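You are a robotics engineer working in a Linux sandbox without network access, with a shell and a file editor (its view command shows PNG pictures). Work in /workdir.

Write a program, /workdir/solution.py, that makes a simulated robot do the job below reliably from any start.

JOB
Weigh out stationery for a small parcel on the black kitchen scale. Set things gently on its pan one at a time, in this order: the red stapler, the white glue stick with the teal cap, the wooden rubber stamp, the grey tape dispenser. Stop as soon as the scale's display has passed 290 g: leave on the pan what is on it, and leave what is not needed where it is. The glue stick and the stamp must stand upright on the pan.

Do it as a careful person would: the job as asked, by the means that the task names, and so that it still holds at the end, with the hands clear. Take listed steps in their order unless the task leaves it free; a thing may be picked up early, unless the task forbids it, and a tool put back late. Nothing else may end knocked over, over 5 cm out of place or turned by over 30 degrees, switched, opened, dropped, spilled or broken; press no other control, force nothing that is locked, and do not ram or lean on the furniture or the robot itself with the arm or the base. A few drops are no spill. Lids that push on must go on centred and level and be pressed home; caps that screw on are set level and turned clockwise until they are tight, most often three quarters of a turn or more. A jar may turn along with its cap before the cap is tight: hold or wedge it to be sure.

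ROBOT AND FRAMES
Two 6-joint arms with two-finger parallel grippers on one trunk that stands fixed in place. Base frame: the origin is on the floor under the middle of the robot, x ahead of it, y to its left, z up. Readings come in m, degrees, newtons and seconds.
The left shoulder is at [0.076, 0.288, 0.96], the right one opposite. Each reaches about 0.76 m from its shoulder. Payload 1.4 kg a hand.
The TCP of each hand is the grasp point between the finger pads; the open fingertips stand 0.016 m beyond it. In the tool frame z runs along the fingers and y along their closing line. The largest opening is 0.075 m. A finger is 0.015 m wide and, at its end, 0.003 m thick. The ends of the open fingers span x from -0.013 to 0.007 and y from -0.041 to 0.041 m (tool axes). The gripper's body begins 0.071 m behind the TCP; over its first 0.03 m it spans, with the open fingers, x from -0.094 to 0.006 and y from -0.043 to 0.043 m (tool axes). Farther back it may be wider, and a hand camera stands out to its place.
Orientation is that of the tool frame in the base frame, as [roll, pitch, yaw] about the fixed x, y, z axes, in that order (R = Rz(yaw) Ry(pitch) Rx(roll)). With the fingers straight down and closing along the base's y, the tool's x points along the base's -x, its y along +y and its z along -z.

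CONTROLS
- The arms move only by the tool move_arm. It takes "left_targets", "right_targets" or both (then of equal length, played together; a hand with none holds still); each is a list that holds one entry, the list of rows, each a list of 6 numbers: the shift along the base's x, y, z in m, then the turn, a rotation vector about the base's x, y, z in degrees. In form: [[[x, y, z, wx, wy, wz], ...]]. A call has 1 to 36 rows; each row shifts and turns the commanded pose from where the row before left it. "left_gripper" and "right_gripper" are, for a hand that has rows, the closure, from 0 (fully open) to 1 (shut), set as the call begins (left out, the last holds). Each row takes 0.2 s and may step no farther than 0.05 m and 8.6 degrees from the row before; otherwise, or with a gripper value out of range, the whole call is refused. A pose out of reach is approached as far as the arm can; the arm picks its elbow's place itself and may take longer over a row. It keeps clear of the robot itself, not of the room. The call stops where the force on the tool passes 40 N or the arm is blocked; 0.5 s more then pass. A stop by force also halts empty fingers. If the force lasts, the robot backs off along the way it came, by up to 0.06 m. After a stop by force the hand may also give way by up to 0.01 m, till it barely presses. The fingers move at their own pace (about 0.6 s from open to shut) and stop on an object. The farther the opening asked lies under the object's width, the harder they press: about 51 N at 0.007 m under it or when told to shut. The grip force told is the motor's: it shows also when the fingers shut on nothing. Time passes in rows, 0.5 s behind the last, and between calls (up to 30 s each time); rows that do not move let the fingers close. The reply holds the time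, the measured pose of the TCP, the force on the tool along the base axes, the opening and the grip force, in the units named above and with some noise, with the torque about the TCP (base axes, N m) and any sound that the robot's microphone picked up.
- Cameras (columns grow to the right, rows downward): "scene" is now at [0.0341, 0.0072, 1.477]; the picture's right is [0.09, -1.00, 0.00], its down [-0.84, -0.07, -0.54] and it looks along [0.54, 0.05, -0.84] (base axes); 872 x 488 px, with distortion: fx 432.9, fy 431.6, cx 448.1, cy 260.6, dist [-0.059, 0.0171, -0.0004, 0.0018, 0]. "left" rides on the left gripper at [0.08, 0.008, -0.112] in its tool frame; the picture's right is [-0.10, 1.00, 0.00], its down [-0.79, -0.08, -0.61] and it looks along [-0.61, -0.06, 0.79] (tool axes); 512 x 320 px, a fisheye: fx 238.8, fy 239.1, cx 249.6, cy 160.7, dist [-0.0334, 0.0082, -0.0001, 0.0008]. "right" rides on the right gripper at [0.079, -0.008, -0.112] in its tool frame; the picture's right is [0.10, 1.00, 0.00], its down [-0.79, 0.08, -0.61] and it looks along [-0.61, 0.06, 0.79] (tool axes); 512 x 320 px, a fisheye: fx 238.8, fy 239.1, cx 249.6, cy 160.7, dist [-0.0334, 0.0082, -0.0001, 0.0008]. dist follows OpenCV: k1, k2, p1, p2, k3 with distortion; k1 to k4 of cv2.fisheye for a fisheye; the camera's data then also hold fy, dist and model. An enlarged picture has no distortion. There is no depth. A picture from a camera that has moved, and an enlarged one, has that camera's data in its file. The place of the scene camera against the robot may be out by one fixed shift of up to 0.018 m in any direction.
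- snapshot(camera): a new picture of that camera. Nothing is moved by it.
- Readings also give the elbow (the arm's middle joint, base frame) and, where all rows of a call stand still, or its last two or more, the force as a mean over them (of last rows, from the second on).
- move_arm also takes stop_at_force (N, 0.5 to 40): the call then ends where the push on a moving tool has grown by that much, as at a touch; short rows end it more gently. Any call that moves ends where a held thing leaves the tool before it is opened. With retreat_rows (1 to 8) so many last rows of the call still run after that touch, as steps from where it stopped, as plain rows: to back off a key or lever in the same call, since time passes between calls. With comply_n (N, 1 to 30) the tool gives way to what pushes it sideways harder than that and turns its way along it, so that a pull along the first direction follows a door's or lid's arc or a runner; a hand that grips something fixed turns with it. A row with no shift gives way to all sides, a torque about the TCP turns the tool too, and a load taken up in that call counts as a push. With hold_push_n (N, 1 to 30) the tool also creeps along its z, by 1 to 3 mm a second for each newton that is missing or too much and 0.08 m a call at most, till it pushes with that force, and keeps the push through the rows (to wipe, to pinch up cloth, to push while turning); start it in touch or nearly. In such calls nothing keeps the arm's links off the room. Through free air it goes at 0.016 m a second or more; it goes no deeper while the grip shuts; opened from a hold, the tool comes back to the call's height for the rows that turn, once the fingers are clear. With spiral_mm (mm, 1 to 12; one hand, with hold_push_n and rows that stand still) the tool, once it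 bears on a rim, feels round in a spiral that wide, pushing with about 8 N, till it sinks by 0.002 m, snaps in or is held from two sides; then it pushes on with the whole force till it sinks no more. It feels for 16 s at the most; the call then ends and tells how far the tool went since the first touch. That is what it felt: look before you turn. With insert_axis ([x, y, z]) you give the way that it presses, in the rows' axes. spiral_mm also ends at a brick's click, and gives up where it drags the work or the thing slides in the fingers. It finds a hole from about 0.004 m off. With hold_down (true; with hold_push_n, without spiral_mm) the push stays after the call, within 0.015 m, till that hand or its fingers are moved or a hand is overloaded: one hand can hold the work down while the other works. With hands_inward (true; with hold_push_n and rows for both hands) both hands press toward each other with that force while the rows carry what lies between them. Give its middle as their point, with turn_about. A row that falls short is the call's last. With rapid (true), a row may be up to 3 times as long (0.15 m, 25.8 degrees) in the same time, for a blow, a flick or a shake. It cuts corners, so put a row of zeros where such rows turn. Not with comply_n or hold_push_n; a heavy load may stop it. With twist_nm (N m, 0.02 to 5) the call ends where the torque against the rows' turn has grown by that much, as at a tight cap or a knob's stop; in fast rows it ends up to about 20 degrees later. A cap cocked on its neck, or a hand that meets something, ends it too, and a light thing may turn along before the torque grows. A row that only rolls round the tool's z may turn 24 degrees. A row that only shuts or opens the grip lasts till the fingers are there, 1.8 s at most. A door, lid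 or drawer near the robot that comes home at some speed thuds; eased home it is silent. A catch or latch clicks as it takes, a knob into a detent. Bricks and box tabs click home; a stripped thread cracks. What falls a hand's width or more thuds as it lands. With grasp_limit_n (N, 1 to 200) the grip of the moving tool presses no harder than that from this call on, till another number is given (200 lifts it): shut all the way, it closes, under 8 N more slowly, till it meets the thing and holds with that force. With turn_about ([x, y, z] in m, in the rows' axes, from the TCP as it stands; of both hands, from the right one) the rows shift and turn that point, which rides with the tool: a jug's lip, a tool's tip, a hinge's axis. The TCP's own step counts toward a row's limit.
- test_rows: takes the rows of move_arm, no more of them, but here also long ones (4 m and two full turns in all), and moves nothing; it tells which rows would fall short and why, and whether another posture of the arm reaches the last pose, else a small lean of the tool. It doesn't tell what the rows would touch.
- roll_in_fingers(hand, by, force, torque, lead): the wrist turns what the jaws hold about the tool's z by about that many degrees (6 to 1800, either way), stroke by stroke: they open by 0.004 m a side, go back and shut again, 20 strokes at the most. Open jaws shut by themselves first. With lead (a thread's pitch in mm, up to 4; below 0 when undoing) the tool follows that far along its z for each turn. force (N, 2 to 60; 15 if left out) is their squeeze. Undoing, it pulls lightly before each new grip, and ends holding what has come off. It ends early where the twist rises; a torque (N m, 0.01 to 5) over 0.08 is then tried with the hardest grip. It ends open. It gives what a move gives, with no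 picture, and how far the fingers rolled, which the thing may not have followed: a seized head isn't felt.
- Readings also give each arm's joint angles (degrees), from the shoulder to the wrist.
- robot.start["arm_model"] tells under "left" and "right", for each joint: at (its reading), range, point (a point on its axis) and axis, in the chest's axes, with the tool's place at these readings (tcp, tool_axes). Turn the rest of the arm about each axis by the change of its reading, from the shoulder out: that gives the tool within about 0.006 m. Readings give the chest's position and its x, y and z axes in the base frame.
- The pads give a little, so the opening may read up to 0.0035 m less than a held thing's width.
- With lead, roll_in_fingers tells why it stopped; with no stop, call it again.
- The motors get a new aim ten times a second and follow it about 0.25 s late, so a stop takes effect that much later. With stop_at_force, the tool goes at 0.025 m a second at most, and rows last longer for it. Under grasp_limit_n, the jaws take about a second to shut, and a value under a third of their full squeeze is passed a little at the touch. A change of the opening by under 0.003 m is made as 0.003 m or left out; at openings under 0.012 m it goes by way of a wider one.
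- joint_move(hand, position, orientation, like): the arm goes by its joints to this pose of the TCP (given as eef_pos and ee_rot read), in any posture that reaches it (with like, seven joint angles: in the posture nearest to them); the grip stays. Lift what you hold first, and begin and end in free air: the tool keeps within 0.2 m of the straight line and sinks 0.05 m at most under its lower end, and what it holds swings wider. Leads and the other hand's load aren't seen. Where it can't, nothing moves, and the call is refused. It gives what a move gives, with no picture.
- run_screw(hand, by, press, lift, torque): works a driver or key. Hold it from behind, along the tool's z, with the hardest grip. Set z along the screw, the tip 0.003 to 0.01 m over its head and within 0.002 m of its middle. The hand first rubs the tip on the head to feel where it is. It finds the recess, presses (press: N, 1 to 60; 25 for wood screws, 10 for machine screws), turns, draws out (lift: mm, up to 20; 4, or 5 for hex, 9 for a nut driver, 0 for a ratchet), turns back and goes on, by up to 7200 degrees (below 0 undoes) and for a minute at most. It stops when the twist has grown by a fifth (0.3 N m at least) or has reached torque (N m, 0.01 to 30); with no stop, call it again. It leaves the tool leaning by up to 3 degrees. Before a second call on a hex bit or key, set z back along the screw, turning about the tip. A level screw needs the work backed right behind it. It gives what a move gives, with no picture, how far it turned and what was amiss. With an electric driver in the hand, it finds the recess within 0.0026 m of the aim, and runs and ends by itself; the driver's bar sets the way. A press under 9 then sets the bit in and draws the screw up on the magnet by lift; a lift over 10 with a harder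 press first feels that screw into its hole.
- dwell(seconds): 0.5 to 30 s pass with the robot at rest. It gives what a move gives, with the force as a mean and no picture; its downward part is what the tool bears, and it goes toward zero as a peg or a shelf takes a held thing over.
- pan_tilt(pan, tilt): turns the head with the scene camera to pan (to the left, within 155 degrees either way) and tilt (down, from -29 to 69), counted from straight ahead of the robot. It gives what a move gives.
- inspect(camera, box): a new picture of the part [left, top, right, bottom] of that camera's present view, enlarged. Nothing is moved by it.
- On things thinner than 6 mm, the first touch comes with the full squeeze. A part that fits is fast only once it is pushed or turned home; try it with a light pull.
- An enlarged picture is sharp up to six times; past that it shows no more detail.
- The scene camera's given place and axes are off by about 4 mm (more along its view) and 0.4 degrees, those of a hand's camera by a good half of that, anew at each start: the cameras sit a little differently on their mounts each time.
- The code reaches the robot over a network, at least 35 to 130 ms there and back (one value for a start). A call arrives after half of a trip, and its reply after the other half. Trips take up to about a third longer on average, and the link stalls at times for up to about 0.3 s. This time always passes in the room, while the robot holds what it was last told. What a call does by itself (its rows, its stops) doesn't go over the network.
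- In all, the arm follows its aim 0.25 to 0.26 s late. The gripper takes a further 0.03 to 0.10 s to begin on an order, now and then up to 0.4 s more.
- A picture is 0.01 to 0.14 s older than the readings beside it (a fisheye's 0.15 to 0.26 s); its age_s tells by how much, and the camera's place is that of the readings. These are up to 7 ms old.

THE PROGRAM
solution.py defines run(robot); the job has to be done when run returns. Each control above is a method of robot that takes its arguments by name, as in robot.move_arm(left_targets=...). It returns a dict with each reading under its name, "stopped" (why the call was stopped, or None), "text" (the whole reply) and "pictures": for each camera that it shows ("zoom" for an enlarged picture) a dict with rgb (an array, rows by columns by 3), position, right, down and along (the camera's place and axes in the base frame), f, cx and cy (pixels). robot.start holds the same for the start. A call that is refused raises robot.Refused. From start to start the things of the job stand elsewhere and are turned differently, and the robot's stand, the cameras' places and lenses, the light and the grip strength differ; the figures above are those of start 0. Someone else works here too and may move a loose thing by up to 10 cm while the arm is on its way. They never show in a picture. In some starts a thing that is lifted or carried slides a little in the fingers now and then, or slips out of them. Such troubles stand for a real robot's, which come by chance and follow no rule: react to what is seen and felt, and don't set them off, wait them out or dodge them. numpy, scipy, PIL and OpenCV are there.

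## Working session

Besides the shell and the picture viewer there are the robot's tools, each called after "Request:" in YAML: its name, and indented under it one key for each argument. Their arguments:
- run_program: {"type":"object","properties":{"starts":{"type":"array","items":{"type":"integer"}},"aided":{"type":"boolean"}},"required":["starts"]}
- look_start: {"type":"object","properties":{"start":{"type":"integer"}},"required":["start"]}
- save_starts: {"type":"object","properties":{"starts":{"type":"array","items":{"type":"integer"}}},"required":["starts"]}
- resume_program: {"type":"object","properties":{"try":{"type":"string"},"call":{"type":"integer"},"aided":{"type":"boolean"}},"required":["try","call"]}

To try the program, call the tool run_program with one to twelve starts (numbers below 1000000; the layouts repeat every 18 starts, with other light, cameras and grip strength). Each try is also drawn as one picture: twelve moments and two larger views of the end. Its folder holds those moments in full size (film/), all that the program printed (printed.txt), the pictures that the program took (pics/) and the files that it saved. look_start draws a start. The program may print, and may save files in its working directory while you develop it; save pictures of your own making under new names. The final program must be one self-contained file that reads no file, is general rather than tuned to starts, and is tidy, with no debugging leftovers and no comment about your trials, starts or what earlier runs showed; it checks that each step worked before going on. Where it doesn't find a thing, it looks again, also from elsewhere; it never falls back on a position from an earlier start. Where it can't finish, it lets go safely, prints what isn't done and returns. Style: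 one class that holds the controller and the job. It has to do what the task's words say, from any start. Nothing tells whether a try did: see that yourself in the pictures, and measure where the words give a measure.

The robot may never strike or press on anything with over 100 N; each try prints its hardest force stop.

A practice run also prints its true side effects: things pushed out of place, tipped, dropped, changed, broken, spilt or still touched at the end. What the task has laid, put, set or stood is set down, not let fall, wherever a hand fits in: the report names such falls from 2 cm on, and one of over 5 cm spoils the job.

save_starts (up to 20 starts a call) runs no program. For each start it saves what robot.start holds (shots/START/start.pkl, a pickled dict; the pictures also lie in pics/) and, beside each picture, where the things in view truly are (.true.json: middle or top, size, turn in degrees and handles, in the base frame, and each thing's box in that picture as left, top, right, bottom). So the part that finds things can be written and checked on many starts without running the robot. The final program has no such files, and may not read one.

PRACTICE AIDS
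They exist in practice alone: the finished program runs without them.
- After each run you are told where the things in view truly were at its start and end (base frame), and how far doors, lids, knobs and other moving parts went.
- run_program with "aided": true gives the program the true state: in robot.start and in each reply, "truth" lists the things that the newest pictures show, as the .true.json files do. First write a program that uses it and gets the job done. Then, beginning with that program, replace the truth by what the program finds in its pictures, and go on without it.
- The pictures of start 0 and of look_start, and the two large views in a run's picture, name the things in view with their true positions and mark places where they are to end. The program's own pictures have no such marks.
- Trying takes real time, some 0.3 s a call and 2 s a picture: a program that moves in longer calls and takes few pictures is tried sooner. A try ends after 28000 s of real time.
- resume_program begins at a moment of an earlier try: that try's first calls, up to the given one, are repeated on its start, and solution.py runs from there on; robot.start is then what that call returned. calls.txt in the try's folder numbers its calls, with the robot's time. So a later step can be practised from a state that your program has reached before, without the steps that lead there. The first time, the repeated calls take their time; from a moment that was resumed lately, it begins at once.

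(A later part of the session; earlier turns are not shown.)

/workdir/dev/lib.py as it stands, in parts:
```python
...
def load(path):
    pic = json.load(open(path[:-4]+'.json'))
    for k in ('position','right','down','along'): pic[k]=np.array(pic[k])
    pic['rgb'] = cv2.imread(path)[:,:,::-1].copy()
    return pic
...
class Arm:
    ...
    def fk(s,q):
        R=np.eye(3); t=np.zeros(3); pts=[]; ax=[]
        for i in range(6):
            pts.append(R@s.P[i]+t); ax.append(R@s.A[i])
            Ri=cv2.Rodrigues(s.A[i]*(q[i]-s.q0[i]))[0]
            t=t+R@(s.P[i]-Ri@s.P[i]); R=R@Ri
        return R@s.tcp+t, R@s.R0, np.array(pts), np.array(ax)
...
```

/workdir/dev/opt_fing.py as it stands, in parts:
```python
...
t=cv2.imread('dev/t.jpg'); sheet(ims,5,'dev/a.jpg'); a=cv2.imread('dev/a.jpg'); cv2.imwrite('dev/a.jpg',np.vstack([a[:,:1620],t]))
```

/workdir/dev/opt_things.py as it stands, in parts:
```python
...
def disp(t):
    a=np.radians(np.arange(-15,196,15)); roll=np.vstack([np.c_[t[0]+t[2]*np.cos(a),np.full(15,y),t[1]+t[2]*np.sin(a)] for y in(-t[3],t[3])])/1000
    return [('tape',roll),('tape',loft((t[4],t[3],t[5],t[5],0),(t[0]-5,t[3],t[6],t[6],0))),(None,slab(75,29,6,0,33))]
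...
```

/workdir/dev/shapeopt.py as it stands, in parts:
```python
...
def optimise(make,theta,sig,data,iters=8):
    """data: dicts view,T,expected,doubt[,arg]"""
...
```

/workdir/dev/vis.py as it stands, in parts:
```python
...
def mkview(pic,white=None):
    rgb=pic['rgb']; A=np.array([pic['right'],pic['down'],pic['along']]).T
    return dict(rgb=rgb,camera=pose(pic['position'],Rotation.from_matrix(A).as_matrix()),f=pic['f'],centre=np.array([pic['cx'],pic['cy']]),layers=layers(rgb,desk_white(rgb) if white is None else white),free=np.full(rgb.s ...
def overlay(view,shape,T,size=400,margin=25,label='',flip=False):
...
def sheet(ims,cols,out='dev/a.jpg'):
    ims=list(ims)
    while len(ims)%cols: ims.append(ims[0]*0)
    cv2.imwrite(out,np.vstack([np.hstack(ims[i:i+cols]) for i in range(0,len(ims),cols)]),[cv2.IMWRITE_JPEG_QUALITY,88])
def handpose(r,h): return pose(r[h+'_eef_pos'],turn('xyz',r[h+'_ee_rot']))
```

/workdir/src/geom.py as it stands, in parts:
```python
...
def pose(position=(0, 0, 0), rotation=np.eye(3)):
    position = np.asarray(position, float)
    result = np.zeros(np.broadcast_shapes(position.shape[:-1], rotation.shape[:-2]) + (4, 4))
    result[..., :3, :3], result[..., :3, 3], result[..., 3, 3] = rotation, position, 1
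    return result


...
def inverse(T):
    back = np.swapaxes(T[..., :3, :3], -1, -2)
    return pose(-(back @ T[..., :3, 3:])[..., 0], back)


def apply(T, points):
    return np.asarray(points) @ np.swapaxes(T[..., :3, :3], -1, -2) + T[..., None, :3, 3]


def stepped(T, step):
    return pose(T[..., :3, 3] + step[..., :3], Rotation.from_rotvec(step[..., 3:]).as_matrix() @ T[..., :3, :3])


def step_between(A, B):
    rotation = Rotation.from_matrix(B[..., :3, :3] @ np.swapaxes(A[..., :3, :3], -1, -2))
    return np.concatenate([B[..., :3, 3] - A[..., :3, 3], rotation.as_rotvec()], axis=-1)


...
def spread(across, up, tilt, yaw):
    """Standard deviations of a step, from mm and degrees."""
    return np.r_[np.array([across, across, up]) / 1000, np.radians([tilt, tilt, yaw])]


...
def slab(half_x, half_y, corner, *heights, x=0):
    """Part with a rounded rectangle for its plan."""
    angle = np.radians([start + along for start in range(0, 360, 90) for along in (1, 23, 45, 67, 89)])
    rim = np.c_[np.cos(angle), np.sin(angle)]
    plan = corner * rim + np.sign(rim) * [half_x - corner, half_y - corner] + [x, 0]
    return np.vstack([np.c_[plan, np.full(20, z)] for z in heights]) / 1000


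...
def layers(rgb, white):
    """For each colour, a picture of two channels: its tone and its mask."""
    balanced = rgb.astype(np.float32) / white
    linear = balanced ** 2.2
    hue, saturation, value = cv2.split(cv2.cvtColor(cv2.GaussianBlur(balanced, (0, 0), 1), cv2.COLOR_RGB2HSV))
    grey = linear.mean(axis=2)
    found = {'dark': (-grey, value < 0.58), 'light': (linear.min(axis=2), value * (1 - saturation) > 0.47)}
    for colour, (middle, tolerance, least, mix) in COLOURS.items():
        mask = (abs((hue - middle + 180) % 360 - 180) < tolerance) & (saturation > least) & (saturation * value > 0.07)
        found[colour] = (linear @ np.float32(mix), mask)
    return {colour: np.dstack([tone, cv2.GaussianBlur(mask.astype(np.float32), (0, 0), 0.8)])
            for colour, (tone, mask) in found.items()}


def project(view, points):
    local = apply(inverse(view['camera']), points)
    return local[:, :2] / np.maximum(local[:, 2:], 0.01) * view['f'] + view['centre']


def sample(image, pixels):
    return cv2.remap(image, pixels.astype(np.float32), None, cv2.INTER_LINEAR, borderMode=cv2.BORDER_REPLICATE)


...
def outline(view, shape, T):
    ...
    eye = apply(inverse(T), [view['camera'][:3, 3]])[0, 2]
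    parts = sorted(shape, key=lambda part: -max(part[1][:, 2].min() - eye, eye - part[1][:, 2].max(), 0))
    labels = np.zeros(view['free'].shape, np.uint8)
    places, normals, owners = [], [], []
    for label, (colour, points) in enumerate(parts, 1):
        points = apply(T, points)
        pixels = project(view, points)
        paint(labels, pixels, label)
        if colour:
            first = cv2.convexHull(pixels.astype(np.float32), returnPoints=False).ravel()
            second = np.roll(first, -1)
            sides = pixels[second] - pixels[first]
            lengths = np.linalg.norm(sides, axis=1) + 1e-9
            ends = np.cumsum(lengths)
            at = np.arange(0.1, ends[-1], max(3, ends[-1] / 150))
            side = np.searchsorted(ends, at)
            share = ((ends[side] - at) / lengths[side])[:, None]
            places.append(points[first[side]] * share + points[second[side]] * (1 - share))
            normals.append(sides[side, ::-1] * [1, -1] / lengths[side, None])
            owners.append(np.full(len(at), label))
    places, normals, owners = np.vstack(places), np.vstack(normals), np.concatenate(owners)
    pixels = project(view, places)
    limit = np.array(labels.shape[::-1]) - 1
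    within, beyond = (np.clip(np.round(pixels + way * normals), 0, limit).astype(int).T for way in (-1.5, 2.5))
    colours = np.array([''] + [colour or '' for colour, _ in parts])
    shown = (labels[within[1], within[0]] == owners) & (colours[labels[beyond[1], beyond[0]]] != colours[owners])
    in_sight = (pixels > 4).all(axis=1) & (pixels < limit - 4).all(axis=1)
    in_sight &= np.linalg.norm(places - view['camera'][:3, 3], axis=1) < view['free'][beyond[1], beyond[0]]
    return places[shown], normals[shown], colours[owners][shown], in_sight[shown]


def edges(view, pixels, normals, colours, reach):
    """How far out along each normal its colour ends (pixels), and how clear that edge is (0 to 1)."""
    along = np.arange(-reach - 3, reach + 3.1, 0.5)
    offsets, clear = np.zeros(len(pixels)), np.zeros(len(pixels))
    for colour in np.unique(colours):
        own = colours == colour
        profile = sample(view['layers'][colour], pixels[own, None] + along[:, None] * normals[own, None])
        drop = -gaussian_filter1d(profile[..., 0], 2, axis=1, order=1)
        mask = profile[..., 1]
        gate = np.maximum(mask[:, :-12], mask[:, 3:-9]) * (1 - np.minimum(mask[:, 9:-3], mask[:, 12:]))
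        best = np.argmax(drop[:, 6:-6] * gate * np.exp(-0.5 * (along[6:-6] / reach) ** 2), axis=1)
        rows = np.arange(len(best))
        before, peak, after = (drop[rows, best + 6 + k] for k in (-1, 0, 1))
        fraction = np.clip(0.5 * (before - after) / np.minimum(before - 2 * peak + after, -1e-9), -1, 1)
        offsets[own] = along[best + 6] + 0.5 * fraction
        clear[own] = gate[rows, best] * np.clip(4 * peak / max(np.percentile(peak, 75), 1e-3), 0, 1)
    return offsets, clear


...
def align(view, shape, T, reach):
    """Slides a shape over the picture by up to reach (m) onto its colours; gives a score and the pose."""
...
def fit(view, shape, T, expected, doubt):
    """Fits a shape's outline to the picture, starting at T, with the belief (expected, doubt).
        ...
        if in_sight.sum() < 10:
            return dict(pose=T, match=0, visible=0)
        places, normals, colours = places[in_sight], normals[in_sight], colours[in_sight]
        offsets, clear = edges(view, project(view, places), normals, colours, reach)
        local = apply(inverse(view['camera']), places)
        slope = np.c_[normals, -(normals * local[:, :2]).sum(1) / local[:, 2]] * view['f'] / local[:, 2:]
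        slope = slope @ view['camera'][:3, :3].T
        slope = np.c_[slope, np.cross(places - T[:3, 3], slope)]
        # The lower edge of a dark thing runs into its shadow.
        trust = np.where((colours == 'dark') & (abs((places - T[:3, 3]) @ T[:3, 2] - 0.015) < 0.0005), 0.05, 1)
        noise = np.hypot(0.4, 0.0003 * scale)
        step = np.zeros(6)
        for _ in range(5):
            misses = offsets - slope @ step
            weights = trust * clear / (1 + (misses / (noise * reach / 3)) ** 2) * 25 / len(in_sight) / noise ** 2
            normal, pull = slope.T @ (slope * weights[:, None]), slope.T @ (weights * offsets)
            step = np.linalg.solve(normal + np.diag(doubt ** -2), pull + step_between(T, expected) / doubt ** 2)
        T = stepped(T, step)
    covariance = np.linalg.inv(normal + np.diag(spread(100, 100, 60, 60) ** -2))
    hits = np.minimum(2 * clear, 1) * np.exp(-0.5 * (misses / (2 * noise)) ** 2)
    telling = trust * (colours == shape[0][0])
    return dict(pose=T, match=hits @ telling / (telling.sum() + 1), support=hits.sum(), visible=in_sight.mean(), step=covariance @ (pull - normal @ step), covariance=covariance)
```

View /workdir/dev/a.jpg

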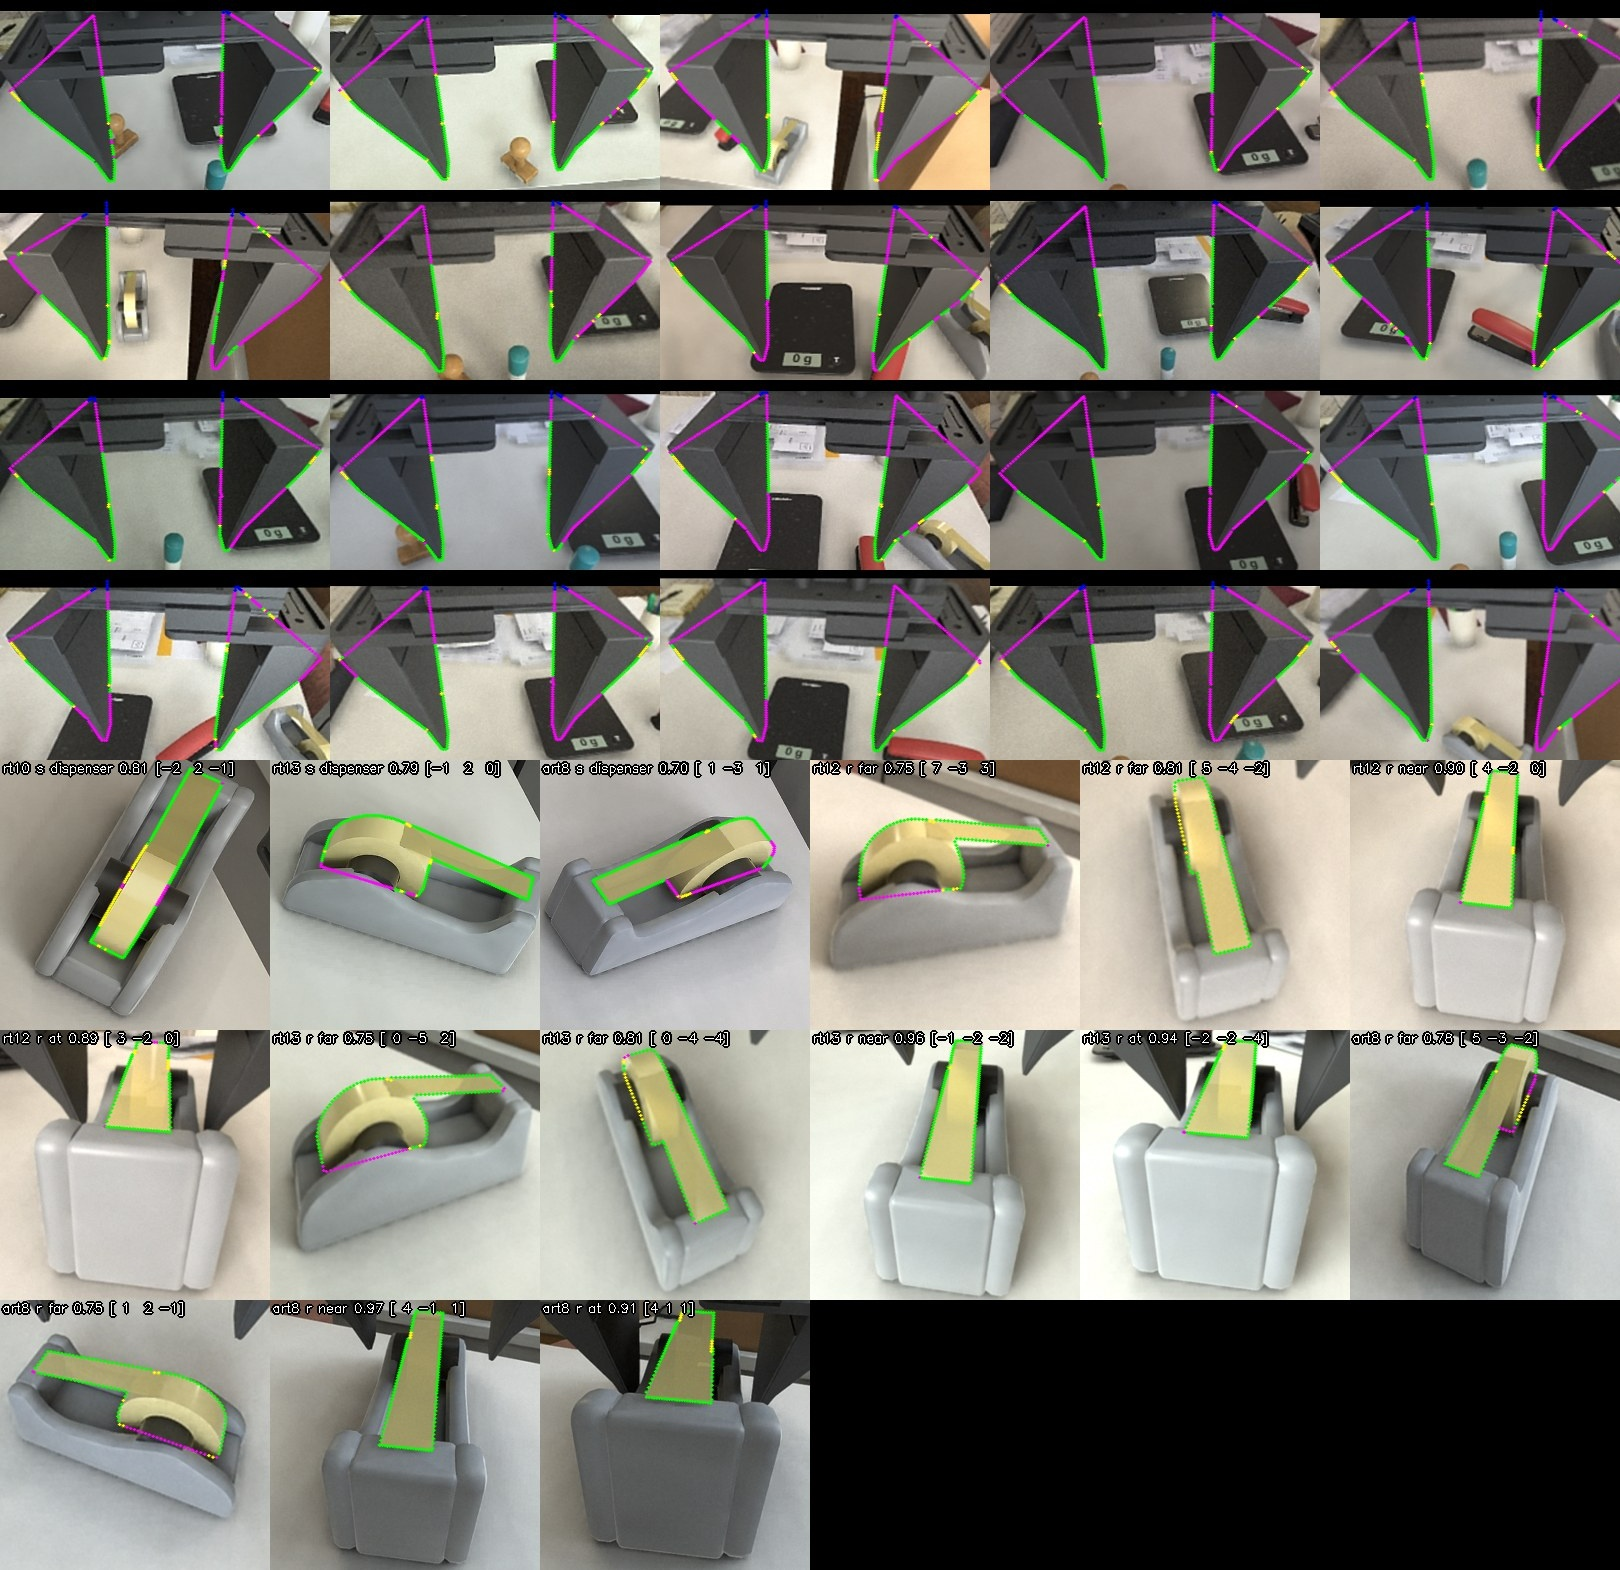

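```bash
cd /workdir && python3 - <<'E'
s=open('src/geom.py').read()
s=s.replace("""        # The lower edge of a dark thing runs into its shadow.
        trust = np.where((colours == 'dark') & (abs((places - T[:3, 3]) @ T[:3, 2] - 0.015) < 0.0005), 0.05, 1)
""","")
s=s.replace("weights = trust * clear","weights = clear").replace("telling = trust * (colours == shape[0][0])","telling = colours == shape[0][0]")
s=s.replace("        if colour:\n","        if colour in view['layers']:\n")
s=s.replace("""    colours = np.array([''] + [colour or '' for colour, _ in parts])
    shown = (labels[within[1], within[0]] == owners) & (colours[labels[beyond[1], beyond[0]]] != colours[owners])
""","""    colours = np.array([''] + [colour or '' for colour, _ in parts])
    behind = colours[labels[beyond[1], beyond[0]]]
    shown = (labels[within[1], within[0]] == owners) & (behind != colours[owners]) & (behind != 'murky')
""")
open('src/geom.py','w').write(s)
E
cat > dev/opt_scale.py <<'E'
from shapeopt import *
import lib
def scale(t): return [('dark',slab(t[0],t[1],t[2],18)),('light',slab(t[3],t[4],0,t[6],x=t[5])),('murky',slab(t[0]-2,t[1]-2,t[2],0))]
def scale2(t): return [('dark',slab(t[0],t[1],t[2],18)),('light',slab(t[3],t[4],0,t[6],x=t[5])),('murky',np.vstack([slab(t[0]-3,t[1]-3,t[2],0,17)]))]
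def scale3(t): return [('dark',slab(t[0],t[1],t[2],t[7],18)),('light',slab(t[3],t[4],0,t[6],x=t[5]))]
th0=np.array([109.5,84.5,19.5,12,30,-86,19,14])
raw=[]
for run in sorted(glob.glob('runs/00[67]*')):
    log=pickle.load(open(run+'/log.pkl','rb')); st=run.split('start')[-1]; d=pickle.load(open(f'shots/{st}/start.pkl','rb'))
    S=[t for t in json.load(open(f'shots/{st}/pics/000_scene.true.json'))['things'] if t['name']=='kitchen scale'][0]['centre'][:2]+[.74]
    for e in log:
        if e['tag']=='scale': v=mkview(e['pic']); v['layers']={k:v['layers'][k] for k in('dark','light')}; raw.append((run,e['cam'],e['r'],v,pose(S),d))
def evaluate(make,th):
    data=[]; G={}
    for run,h,r,v,T,d in raw:
        sc,T1=align(v,make(th),T,.07); doubt=spread(30,30,6,6); f=fit(v,make(th),T1,T,doubt); f=fit(v,make(th),f['pose'],T,doubt)
        if f['match']<0.6: print('  bad',run,h,round(f['match'],2),round(sc,2)); continue
        data.append(dict(view=v,T=f['pose'],expected=T,doubt=doubt)); H=handpose(r,h); e=step_between(H,T@inverse(stepped(f['pose'],f['step']))@H)
        arm=lib.Arm(d['arm_model'][h],np.array(d['chest position'])); p,R,pts,ax=arm.fk(np.radians(np.array(r[h+'_joint angles'])[[0,1,3,4,5,6]])); M=np.zeros((6,3)); M[:3]=R
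        G.setdefault((run,h),[]).append((np.c_[np.vstack([np.cross(ax,p-pts).T,ax.T]),M],e,np.sqrt(np.diag(f['covariance']))))
    res=[]
    for k,L in G.items():
        if len(L)<7: continue
        A=np.vstack([l[0] for l in L]); b=np.concatenate([l[1] for l in L]); w=np.tile([1/.002]*3+[1/np.radians(.3)]*3,len(L))
        x=np.linalg.lstsq(np.vstack([A*w[:,None],np.diag([1/np.radians(3)]*6+[1/.003]*3)]),np.r_[b*w,np.zeros(9)],rcond=None)[0]; res.append((b-A@x).reshape(-1,6))
    res=np.vstack(res)*([1e3]*3+[57.3]*3); print(make.__name__,len(data),'rms',np.sqrt((res**2).mean(0)).round(2),'max',abs(res).max(0).round(1),'formal',(np.mean([l[2] for L in G.values() for l in L],0)*([1e3]*3+[57.3]*3)).round(2))
    return data
for make in (scale,scale2,scale3):
    data=evaluate(make,th0); th=optimise(make,th0,[.2,.2,2,1,1,1,.5,4],data[::2],5); evaluate(make,th)
E
python3 dev/opt_scale.py
```

```text
  bad runs/006_start13 left 0.51 0.86
  bad runs/006_start2 left 0.56 0.85
  bad runs/006_start2 left 0.54 0.77
scale 93 rms [2.15 3.75 3.39 0.52 0.55 0.39] max [ 6.6 13.8 10.   1.9  2.1  1.4] formal [0.35 0.49 0.57 0.35 0.28 0.22]
rms mm 0.20 n 47
[109.5, 84.6, 19.6, 12.0, 29.9, -85.7, 20.2, 14.0]
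[0.2, 0.1, 0.1, 0.0, 0.1, 0.1, 0.1, 4.0]
mean [ 1.9 -4.7  3.7 -0.8 -0.4 -0.7] sd [ 8.6 11.5 10.8  2.1  2.9  1.8]
  bad runs/006_start13 left 0.57 0.89
  bad runs/006_start2 left 0.59 0.87
  bad runs/006_start2 left 0.51 0.79
scale 93 rms [2.08 3.09 3.45 0.44 0.56 0.34] max [ 6.5 11.7 14.   2.   2.6  1.1] formal [0.35 0.46 0.56 0.34 0.27 0.21]
  bad runs/006_start10 left 0.48 0.68
  bad runs/006_start13 left 0.49 0.84
  bad runs/006_start2 left 0.56 0.85
  bad runs/006_start2 left 0.55 0.81
  bad runs/006_start2 left 0.45 0.76
  bad runs/006_start8 left 0.6 0.64
scale2 90 rms [2.3  3.63 4.06 0.53 0.65 0.37] max [ 6.7 12.6 16.2  1.9  3.   1.4] formal [0.36 0.49 0.58 0.36 0.28 0.22]
rms mm 0.23 n 45
[109.4, 84.6, 19.7, 12.0, 29.9, -85.7, 20.4, 14.0]
[0.2, 0.1, 0.1, 0.0, 0.1, 0.1, 0.1, 4.0]
mean [ 1.4 -6.9  4.4 -1.1 -0.4 -0.7] sd [ 9.1 15.  11.5  2.7  2.8  1.8]
  bad runs/006_start10 left 0.52 0.66
  bad runs/006_start13 left 0.57 0.87
  bad runs/006_start2 left 0.58 0.87
  bad runs/006_start2 left 0.51 0.83
  bad runs/006_start2 left 0.45 0.79
  bad runs/006_start8 left 0.6 0.66
scale2 90 rms [2.32 3.25 3.94 0.45 0.6  0.35] max [ 6.6 10.8 14.6  1.8  2.5  1.1] formal [0.34 0.46 0.57 0.35 0.28 0.22]
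  bad runs/006_start10 left 0.49 0.66
  bad runs/006_start10 left 0.49 0.52
  bad runs/006_start10 left 0.59 0.68
  bad runs/006_start10 right 0.46 0.74
  bad runs/006_start13 left 0.49 0.86
  bad runs/006_start13 left 0.47 0.88
  bad runs/006_start13 left 0.56 0.86
  bad runs/006_start13 left 0.44 0.8
  bad runs/006_start13 left 0.56 0.72
  bad runs/006_start2 left 0.55 0.78
  bad runs/006_start2 left 0.6 0.84
  bad runs/006_start2 left 0.55 0.75
  bad runs/006_start2 left 0.57 0.7
  bad runs/006_start2 left 0.45 0.73
  bad runs/006_start2 left 0.44 0.76
  bad runs/006_start8 left 0.46 0.57
  bad runs/006_start8 left 0.59 0.7
  bad runs/006_start8 right 0.48 0.71
scale3 78 rms [5.56 5.47 5.45 1.16 0.72 0.49] max [13.  13.  15.4  2.6  2.1  1.7] formal [0.35 0.52 0.7  0.41 0.35 0.25]
rms mm 0.34 n 39
[109.4, 84.6, 20.1, 12.0, 30.0, -85.9, 19.5, -0.0]
[0.2, 0.1, 0.1, 0.0, 0.1, 0.1, 0.1, 0.2]
mean [ 3.8 -4.2  2.7 -0.8 -0.3 -0.8] sd [ 9.3 12.6 10.5  2.3  2.9  1.9]
  bad runs/006_start10 left 0.56 0.67
  bad runs/006_start10 right 0.49 0.82
  bad runs/006_start13 left 0.58 0.78
  bad runs/006_start13 left 0.57 0.87
  bad runs/006_start13 left 0.46 0.84
  bad runs/006_start13 left 0.56 0.85
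  bad runs/006_start2 left 0.58 0.85
  bad runs/006_start2 left 0.59 0.85
  bad runs/006_start8 left 0.53 0.65
  bad runs/006_start8 right 0.59 0.86
scale3 86 rms [1.88 2.14 3.14 0.47 0.43 0.38] max [ 5.4  6.9 12.6  2.   2.   1.4] formal [0.32 0.42 0.57 0.37 0.29 0.23]
```

```bash
cd /workdir && sed -e '/^for make in/,$d' dev/opt_scale.py > dev/o2.py && cat >> dev/o2.py <<'E'
th=np.array([109.4, 84.6, 20.1, 12.0, 30.0, -85.9, 19.5, 0]); ims=[]
for run,h,r,v,T,d in raw:
    sc,T1=align(v,scale3(th),T,.07); doubt=spread(30,30,6,6); f=fit(v,scale3(th),T1,T,doubt); f=fit(v,scale3(th),f['pose'],T,doubt)
    ims.append((f['match'],overlay(v,scale3(th),f['pose'],410,10,run[-9:]+' %s %.2f'%(h,f['match']),flip=True)))
ims.sort(key=lambda a:a[0]); sheet([i[1] for i in ims[:6]+ims[20::13]],4)
E
python3 dev/o2.py
```

```text
(no output)
```

View /workdir/dev/a.jpg

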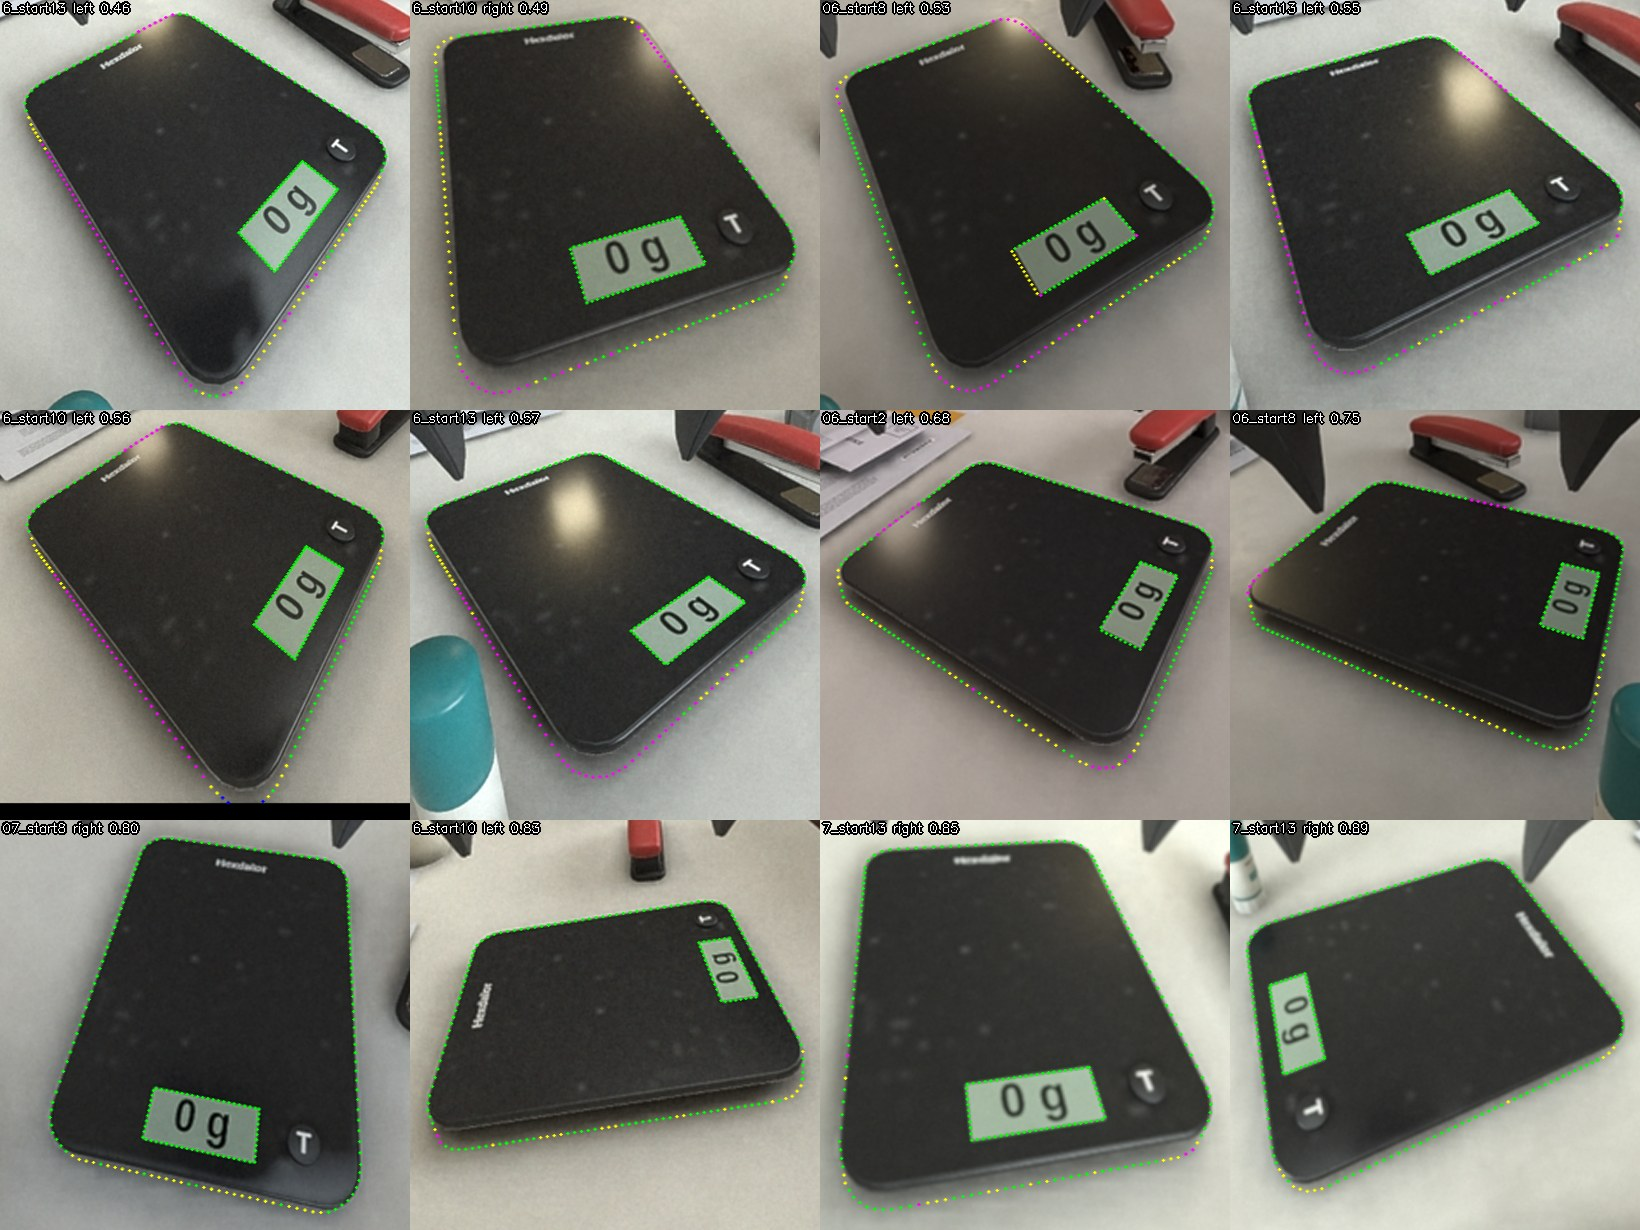

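```bash
cd /workdir && cp src/geom.py src/geom_v1.py && python3 - <<'E'
s=open('src/geom.py').read()
s=s.replace("""found = {'dark': (-grey, value < 0.58),""","""found = {'dark': (-grey, (value < 0.58) & (value < 1.08 * cv2.GaussianBlur(value, (0, 0), 4))),""")
s=s.replace("""        best = np.argmax(drop[:, 6:-6] * gate * np.exp(-0.5 * (along[6:-6] / reach) ** 2), axis=1)
""","""        gate *= (drop[:, 6:-6] >= np.maximum(drop[:, 5:-7], drop[:, 7:-5]))
        contrast = drop[:, 6:-6] / (abs(profile[:, 6:-6, 0]) + 0.02)
        best = np.argmax(contrast * gate * np.exp(-0.5 * (along[6:-6] / reach) ** 2), axis=1)
""")
s=s.replace("np.clip(4 * peak / max(np.percentile(peak, 75), 1e-3), 0, 1)","np.clip(contrast[rows, best] / 0.12, 0, 1)")
open('src/geom.py','w').write(s)
s=open('dev/opt_scale.py').read()
s=s.replace("for make in (scale,scale2,scale3)","for make in (scale,scale3)")
open('dev/opt_scale.py','w').write(s)
E
python3 dev/opt_scale.py
```

```text
scale 96 rms [2.07 3.55 2.9  0.45 0.48 0.39] max [ 6.5 17.5 10.   2.1  2.   1.4] formal [0.34 0.47 0.55 0.34 0.27 0.21]
rms mm 0.18 n 48
[109.5, 84.5, 19.5, 12.0, 29.9, -85.8, 20.0, 14.0]
[0.2, 0.1, 0.1, 0.0, 0.1, 0.1, 0.1, 4.0]
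mean [ 1.5 -8.8  5.6 -1.5 -0.4 -0.6] sd [ 8.3 15.7 11.1  2.5  2.8  1.7]
scale 96 rms [2.04 3.32 2.99 0.41 0.46 0.35] max [ 6.6 16.  10.6  2.2  1.8  1.3] formal [0.33 0.44 0.54 0.33 0.26 0.21]
  bad runs/006_start10 left 0.53 0.53
  bad runs/006_start10 right 0.53 0.7
  bad runs/006_start13 left 0.48 0.84
  bad runs/006_start2 left 0.53 0.68
  bad runs/006_start2 left 0.55 0.8
  bad runs/006_start2 left 0.52 0.74
  bad runs/006_start8 left 0.58 0.55
  bad runs/006_start8 left 0.53 0.7
scale3 88 rms [4.33 5.67 4.58 1.06 0.52 0.33] max [15.3 14.  12.3  3.   1.6  0.8] formal [0.34 0.48 0.63 0.37 0.31 0.24]
rms mm 0.25 n 44
[109.5, 84.6, 19.3, 12.1, 30.1, -85.9, 19.3, 14.9]
[0.2, 0.1, 0.1, 0.0, 0.1, 0.1, 0.1, 0.3]
mean [ 2.9 -6.5  4.4 -1.2 -0.5 -0.6] sd [ 9.2 14.5 10.6  3.1  2.9  1.8]
  bad runs/006_start10 left 0.53 0.53
  bad runs/006_start10 right 0.53 0.69
  bad runs/006_start13 left 0.48 0.83
  bad runs/006_start2 left 0.53 0.66
  bad runs/006_start2 left 0.54 0.78
  bad runs/006_start2 left 0.51 0.74
  bad runs/006_start8 left 0.58 0.55
  bad runs/006_start8 left 0.53 0.7
  bad runs/006_start8 right 0.59 0.84
scale3 87 rms [4.23 6.36 4.88 1.12 0.54 0.37] max [13.  16.2 13.9  3.2  1.5  1. ] formal [0.34 0.48 0.64 0.37 0.31 0.24]
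```

```bash
cd /workdir && sed -e '/^for make in/,$d' dev/opt_scale.py > dev/o2.py && cat >> dev/o2.py <<'E'
def scale4(t): return [('dark',np.vstack([slab(t[0],t[1],t[2],t[7],18),slab(t[0]-t[8],t[1]-t[8],t[2],t[9])])),('light',slab(t[3],t[4],0,t[6],x=t[5]))]
th=np.array([109.5, 84.5, 19.5, 12.0, 29.9, -85.8, 19.5, 15,4,6.])
data=evaluate(scale4,th); th4=optimise(scale4,th,[.2,.2,2,1,1,1,.5,2,3,3],data[::2],6); evaluate(scale4,th4)
np.set_printoptions(precision=1,suppress=True,linewidth=200)
for run,h,r,v,T,d in raw[:36]:
    out=[]
    for mk,t in((scale,th),(scale4,th4)):
        sc,T1=align(v,mk(t),T,.07); doubt=spread(30,30,6,6); f=fit(v,mk(t),T1,T,doubt); f=fit(v,mk(t),f['pose'],T,doubt); out.append(f)
    print(run[-7:],h[0],'%.2f %.2f'%(out[0]['match'],out[1]['match']),step_between(out[0]['pose'],out[1]['pose'])*([1e3]*3+[57.3]*3),np.sqrt(np.diag(out[0]['covariance']))*([1e3]*3+[57.3]*3))
E
python3 dev/o2.py
```

```text
  bad runs/006_start10 left 0.53 0.51
  bad runs/006_start10 right 0.53 0.69
  bad runs/006_start13 left 0.48 0.83
  bad runs/006_start13 right 0.55 0.7
  bad runs/006_start2 left 0.52 0.67
  bad runs/006_start2 left 0.5 0.84
  bad runs/006_start2 left 0.5 0.75
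  bad runs/006_start8 left 0.57 0.56
  bad runs/006_start8 left 0.52 0.7
  bad runs/007_start8 left 0.49 0.59
scale4 86 rms [3.28 6.14 4.04 1.07 0.53 0.33] max [10.5 16.1 11.1  2.8  1.5  0.8] formal [0.33 0.48 0.64 0.37 0.32 0.24]
rms mm 0.24 n 43
[109.5, 84.6, 19.1, 12.1, 30.1, -85.9, 19.3, 14.9, 3.4, 10.4]
[0.2, 0.1, 0.1, 0.0, 0.1, 0.1, 0.1, 0.3, 1.1, 1.3]
mean [ 2.1 -3.7  1.9 -1.1 -0.3 -0.5] sd [ 8.1  9.9 10.1  2.9  2.8  1.8]
  bad runs/006_start10 left 0.53 0.53
  bad runs/006_start10 right 0.53 0.69
  bad runs/006_start13 left 0.49 0.83
  bad runs/006_start2 left 0.53 0.66
  bad runs/006_start2 left 0.54 0.78
  bad runs/006_start2 left 0.51 0.74
  bad runs/006_start8 left 0.58 0.55
  bad runs/006_start8 left 0.53 0.7
  bad runs/006_start8 right 0.59 0.84
scale4 87 rms [4.02 6.24 4.65 1.1  0.52 0.34] max [15.3 15.3 12.4  3.2  1.5  0.8] formal [0.34 0.47 0.63 0.36 0.31 0.23]
start10 l 0.94 0.90 [-0.  -0.5 -0.1  0.3 -0.1  0. ] [0.2 0.5 0.3 0.2 0.2 0.3]
start10 l 0.95 0.70 [-0.1 -0.5 -0.   0.3 -0.1 -0. ] [0.2 0.6 0.4 0.3 0.3 0.3]
start10 l 0.87 0.80 [ 0.6 -0.9 -1.   0.  -0.2  0. ] [0.3 0.4 0.5 0.2 0.2 0.2]
start10 l 0.74 0.53 [ 1.1 -0.7 -1.   0.  -0.1 -0. ] [0.8 0.4 0.8 0.3 0.2 0.2]
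start10 l 0.95 0.76 [-0.1 -0.5 -0.   0.3 -0.1  0. ] [0.2 0.6 0.4 0.3 0.3 0.3]
start10 l 0.83 0.67 [ 0.8 -1.7 -1.2  0.1 -0.3  0.2] [0.4 0.8 0.7 0.2 0.2 0.3]
start10 l 0.91 0.68 [ 0.3 -1.  -0.7  0.3 -0.2  0. ] [0.2 0.7 0.7 0.3 0.3 0.3]
start10 l 0.96 0.73 [ 0.5 -0.  -0.4 -0.  -0.   0. ] [0.3 0.2 0.4 0.3 0.2 0.1]
start10 l 0.83 0.70 [ 0.7 -1.8 -1.1  0.2 -0.2  0.1] [0.4 1.3 1.  0.3 0.3 0.3]
start10 r 0.96 0.72 [-0.3 -3.   0.9  1.4  0.3  0.1] [0.2 0.6 0.6 0.3 0.3 0.2]
start10 r 0.97 0.98 [ 0.2  0.1 -0.3 -0.1 -0.  -0. ] [0.2 0.2 0.5 0.4 0.3 0.1]
start10 r 0.94 0.84 [ 0.3 -0.  -0.4 -0.  -0.1 -0. ] [0.2 0.2 0.3 0.4 0.2 0.1]
start10 r 0.97 0.82 [ 0.5  1.  -0.8 -0.2 -0.2  0. ] [0.3 0.5 0.6 0.3 0.3 0.2]
start10 r 0.98 0.74 [ 0.8  0.2 -0.7 -0.  -0.1 -0.1] [0.6 0.2 0.7 0.4 0.2 0.2]
start10 r 0.72 0.53 [ 0.5 -0.2 -0.5  0.1 -0.1  0.1] [0.5 0.3 0.6 0.3 0.2 0.2]
start10 r 0.88 0.71 [ 0.6 -0.1 -0.3  0.  -0.   0.1] [0.4 0.2 0.3 0.3 0.1 0.1]
start10 r 0.94 0.74 [ 1.4  1.7 -1.1 -0.1 -0.2  0. ] [0.9 1.  0.8 0.2 0.2 0.3]
start10 r 0.97 0.97 [ 0.1  0.4 -0.4 -0.3 -0.2 -0. ] [0.1 0.3 0.6 0.4 0.4 0.1]
start13 l 0.62 0.49 [ 6.8 -8.1 -7.4  0.6 -1.7  0.1] [0.9 0.6 1.  0.6 0.3 0.3]
start13 l 0.95 0.65 [-0.2  5.8 -0.7 -4.2 -0.6  0.8] [0.2 0.6 0.4 0.3 0.3 0.3]
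start13 l 0.74 0.68 [ 0.7 -0.7 -1.   0.2 -0.2  0.2] [0.6 0.6 1.2 0.7 0.4 0.3]
start13 l 0.96 0.75 [ 1.2 -1.4 -1.   0.1 -0.2  0. ] [0.6 0.6 0.6 0.2 0.2 0.2]
start13 l 0.79 0.82 [ 0.5 -0.6 -0.7  0.  -0.2  0.1] [0.3 0.3 0.5 0.3 0.2 0.2]
start13 l 0.97 0.75 [ 0.7  0.1 -0.5  0.  -0.  -0. ] [0.5 0.2 0.5 0.4 0.2 0.2]
start13 l 0.97 0.73 [ 0.7 -0.1 -0.3  0.   0.   0. ] [0.6 0.2 0.4 0.3 0.2 0.2]
start13 l 0.82 0.60 [ 0.8 -0.4 -0.5 -0.  -0.1  0.1] [0.7 0.3 0.5 0.3 0.2 0.2]
start13 l 0.90 0.63 [ 1.2 -0.7 -0.5  0.  -0.1  0. ] [1.1 0.5 0.6 0.3 0.2 0.2]
start13 r 0.97 0.76 [ 0.5  0.  -0.5 -0.  -0.1 -0. ] [0.4 0.2 0.5 0.4 0.2 0.1]
start13 r 0.97 0.78 [ 0.5  0.1 -0.3 -0.1 -0.  -0. ] [0.4 0.2 0.4 0.3 0.2 0.1]
start13 r 0.80 0.71 [-11.    1.1   1.    0.7  -1.8   1.7] [1.4 0.6 0.7 0.4 0.2 0.4]
start13 r 0.97 0.97 [ 0.3  0.6 -0.5 -0.2 -0.2 -0. ] [0.2 0.3 0.5 0.3 0.2 0.1]
start13 r 0.94 0.64 [ 1.1  1.5 -0.8 -0.1 -0.2 -0.2] [0.6 1.  0.6 0.2 0.2 0.3]
start13 r 0.96 0.65 [-0.1 -3.7  0.4  2.2 -0.2 -0.1] [0.2 0.4 0.4 0.3 0.3 0.2]
start13 r 0.97 0.76 [-0.5 -6.8  1.   2.9  0.3  0.4] [0.3 0.9 0.6 0.2 0.3 0.3]
start13 r 0.95 0.78 [-0.   0.4 -0.1 -0.2 -0.   0.1] [0.1 0.4 0.3 0.2 0.2 0.2]
start13 r 0.98 0.82 [-0.6 -4.7  1.2  2.4  0.4  0.7] [0.4 0.8 0.8 0.3 0.3 0.2]
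```

```bash
cd /workdir && for n in "glue stick" "rubber stamp" stapler "tape dispenser"; do python3 dev/opt_things.py "$n" | grep -v '^\[0\.'; done; python3 dev/opt_fing.py | head -2
cat > dev/disp.py <<'E'
from vis import *
LAB={8:{17:0,18:103,19:394,21:230,30:230,31:230,32:230,34:270,43:270,44:270,45:270,47:270,60:270},
12:{17:0,18:287,19:503,21:230,30:230,31:230,32:230,34:270,43:270,44:270,45:299,47:315,60:935},
13:{17:2,18:159,19:472,21:230,30:642,31:610,32:740,34:270,43:270,44:289,45:397,47:315,56:915,57:1381,58:1347,60:935}}
DISPLAY=[('light',slab(12,30,0,19.5,x=-86))]
out=[]
for st,L in LAB.items():
    log=pickle.load(open(f'runs/007_start{st}/log.pkl','rb'))
    S=[t for t in json.load(open(f'shots/{st}/pics/000_scene.true.json'))['things'] if t['name']=='kitchen scale'][0]['centre'][:2]+[.74]
    for i,n in L.items():
        v=mkview(log[i]['pic']); T=pose(S); sc,T1=align(v,DISPLAY,T,.025); f=fit(v,DISPLAY,T1,T1,spread(5,10,.5,1))
        y,x=np.meshgrid(np.arange(29.875,-30,-.25),np.arange(11.875,-12,-.25)-86)
        uv=project(v,apply(f['pose'],np.c_[x.ravel(),y.ravel(),np.full(x.size,19.5)]/1000)).reshape(*x.shape,2)
        im=sample(v['rgb'].astype('f').mean(2),uv); out.append((n,im,f['match']))
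pickle.dump(out,open('dev/disp.pkl','wb'))
ims=[]
for n,im,m in out:
    im=cv2.cvtColor(im.astype('u1'),cv2.COLOR_GRAY2BGR); im[::4,::20]=(0,0,255); im[::20,::4]=(0,0,255); cv2.putText(im,'%d %.2f'%(n,m),(2,10),0,.35,(255,0,0)); ims.append(np.pad(im,((2,2),(2,2),(0,0))))
sheet(ims,6)
E
python3 dev/disp.py
```

```text
rms mm 0.23 n 61
[11.6, 20.6, 12.4, 59.2, 12.6, 12.7, 95.2, 11.5]
mean [-0.2 -0.9  0.8  0.  -0.1  0. ] sd [1.5 2.5 3.5 0.3 0.3 0.2]
rms mm 0.19 n 16
[30.8, 14.9, 2.6, 8.4, 18.1, 8.5, 7.6, 38.6, 16.1, 63.7, 16.1, 1.7]
mean [-5.7  3.9  1.   0.   0.1  0.4] sd [5.1 6.1 6.8 0.5 0.5 1.1]
skip runs/006_start13 scale 0.28
rms mm 0.24 n 33
[-71.6, 6.8, 48.3, 56.8, 1.5, -64.9, 15.5, 48.5, 57.4, 2.1, -39.9, 17.8, 49.2, 60.9, 6.6, 10.0, 17.8, 43.4, 55.4, 5.0, 59.9, 17.0, 34.9, 44.9, 6.1, 67.2, 15.5, 31.4, 42.9, 8.5]
mean [ 2.  -0.5 -0.2 -0.1 -0.1 -0.1] sd [2.5 1.7 1.5 0.2 0.3 0.4]
rms mm 0.17 n 15
[24.8, 38.4, 33.1, 9.6, -68.3, 55.8, 71.3]
mean [ 2.1 -2.1 -0.4 -0.6 -0.4  0. ] sd [2.7 2.6 1.9 0.6 0.8 0.5]
rms mm 0.19 n 34
[3.2, -6.1, 15.7, 7.5, 6.4, -24.5, 22.3, -49.0, 24.5, -58.1]
```

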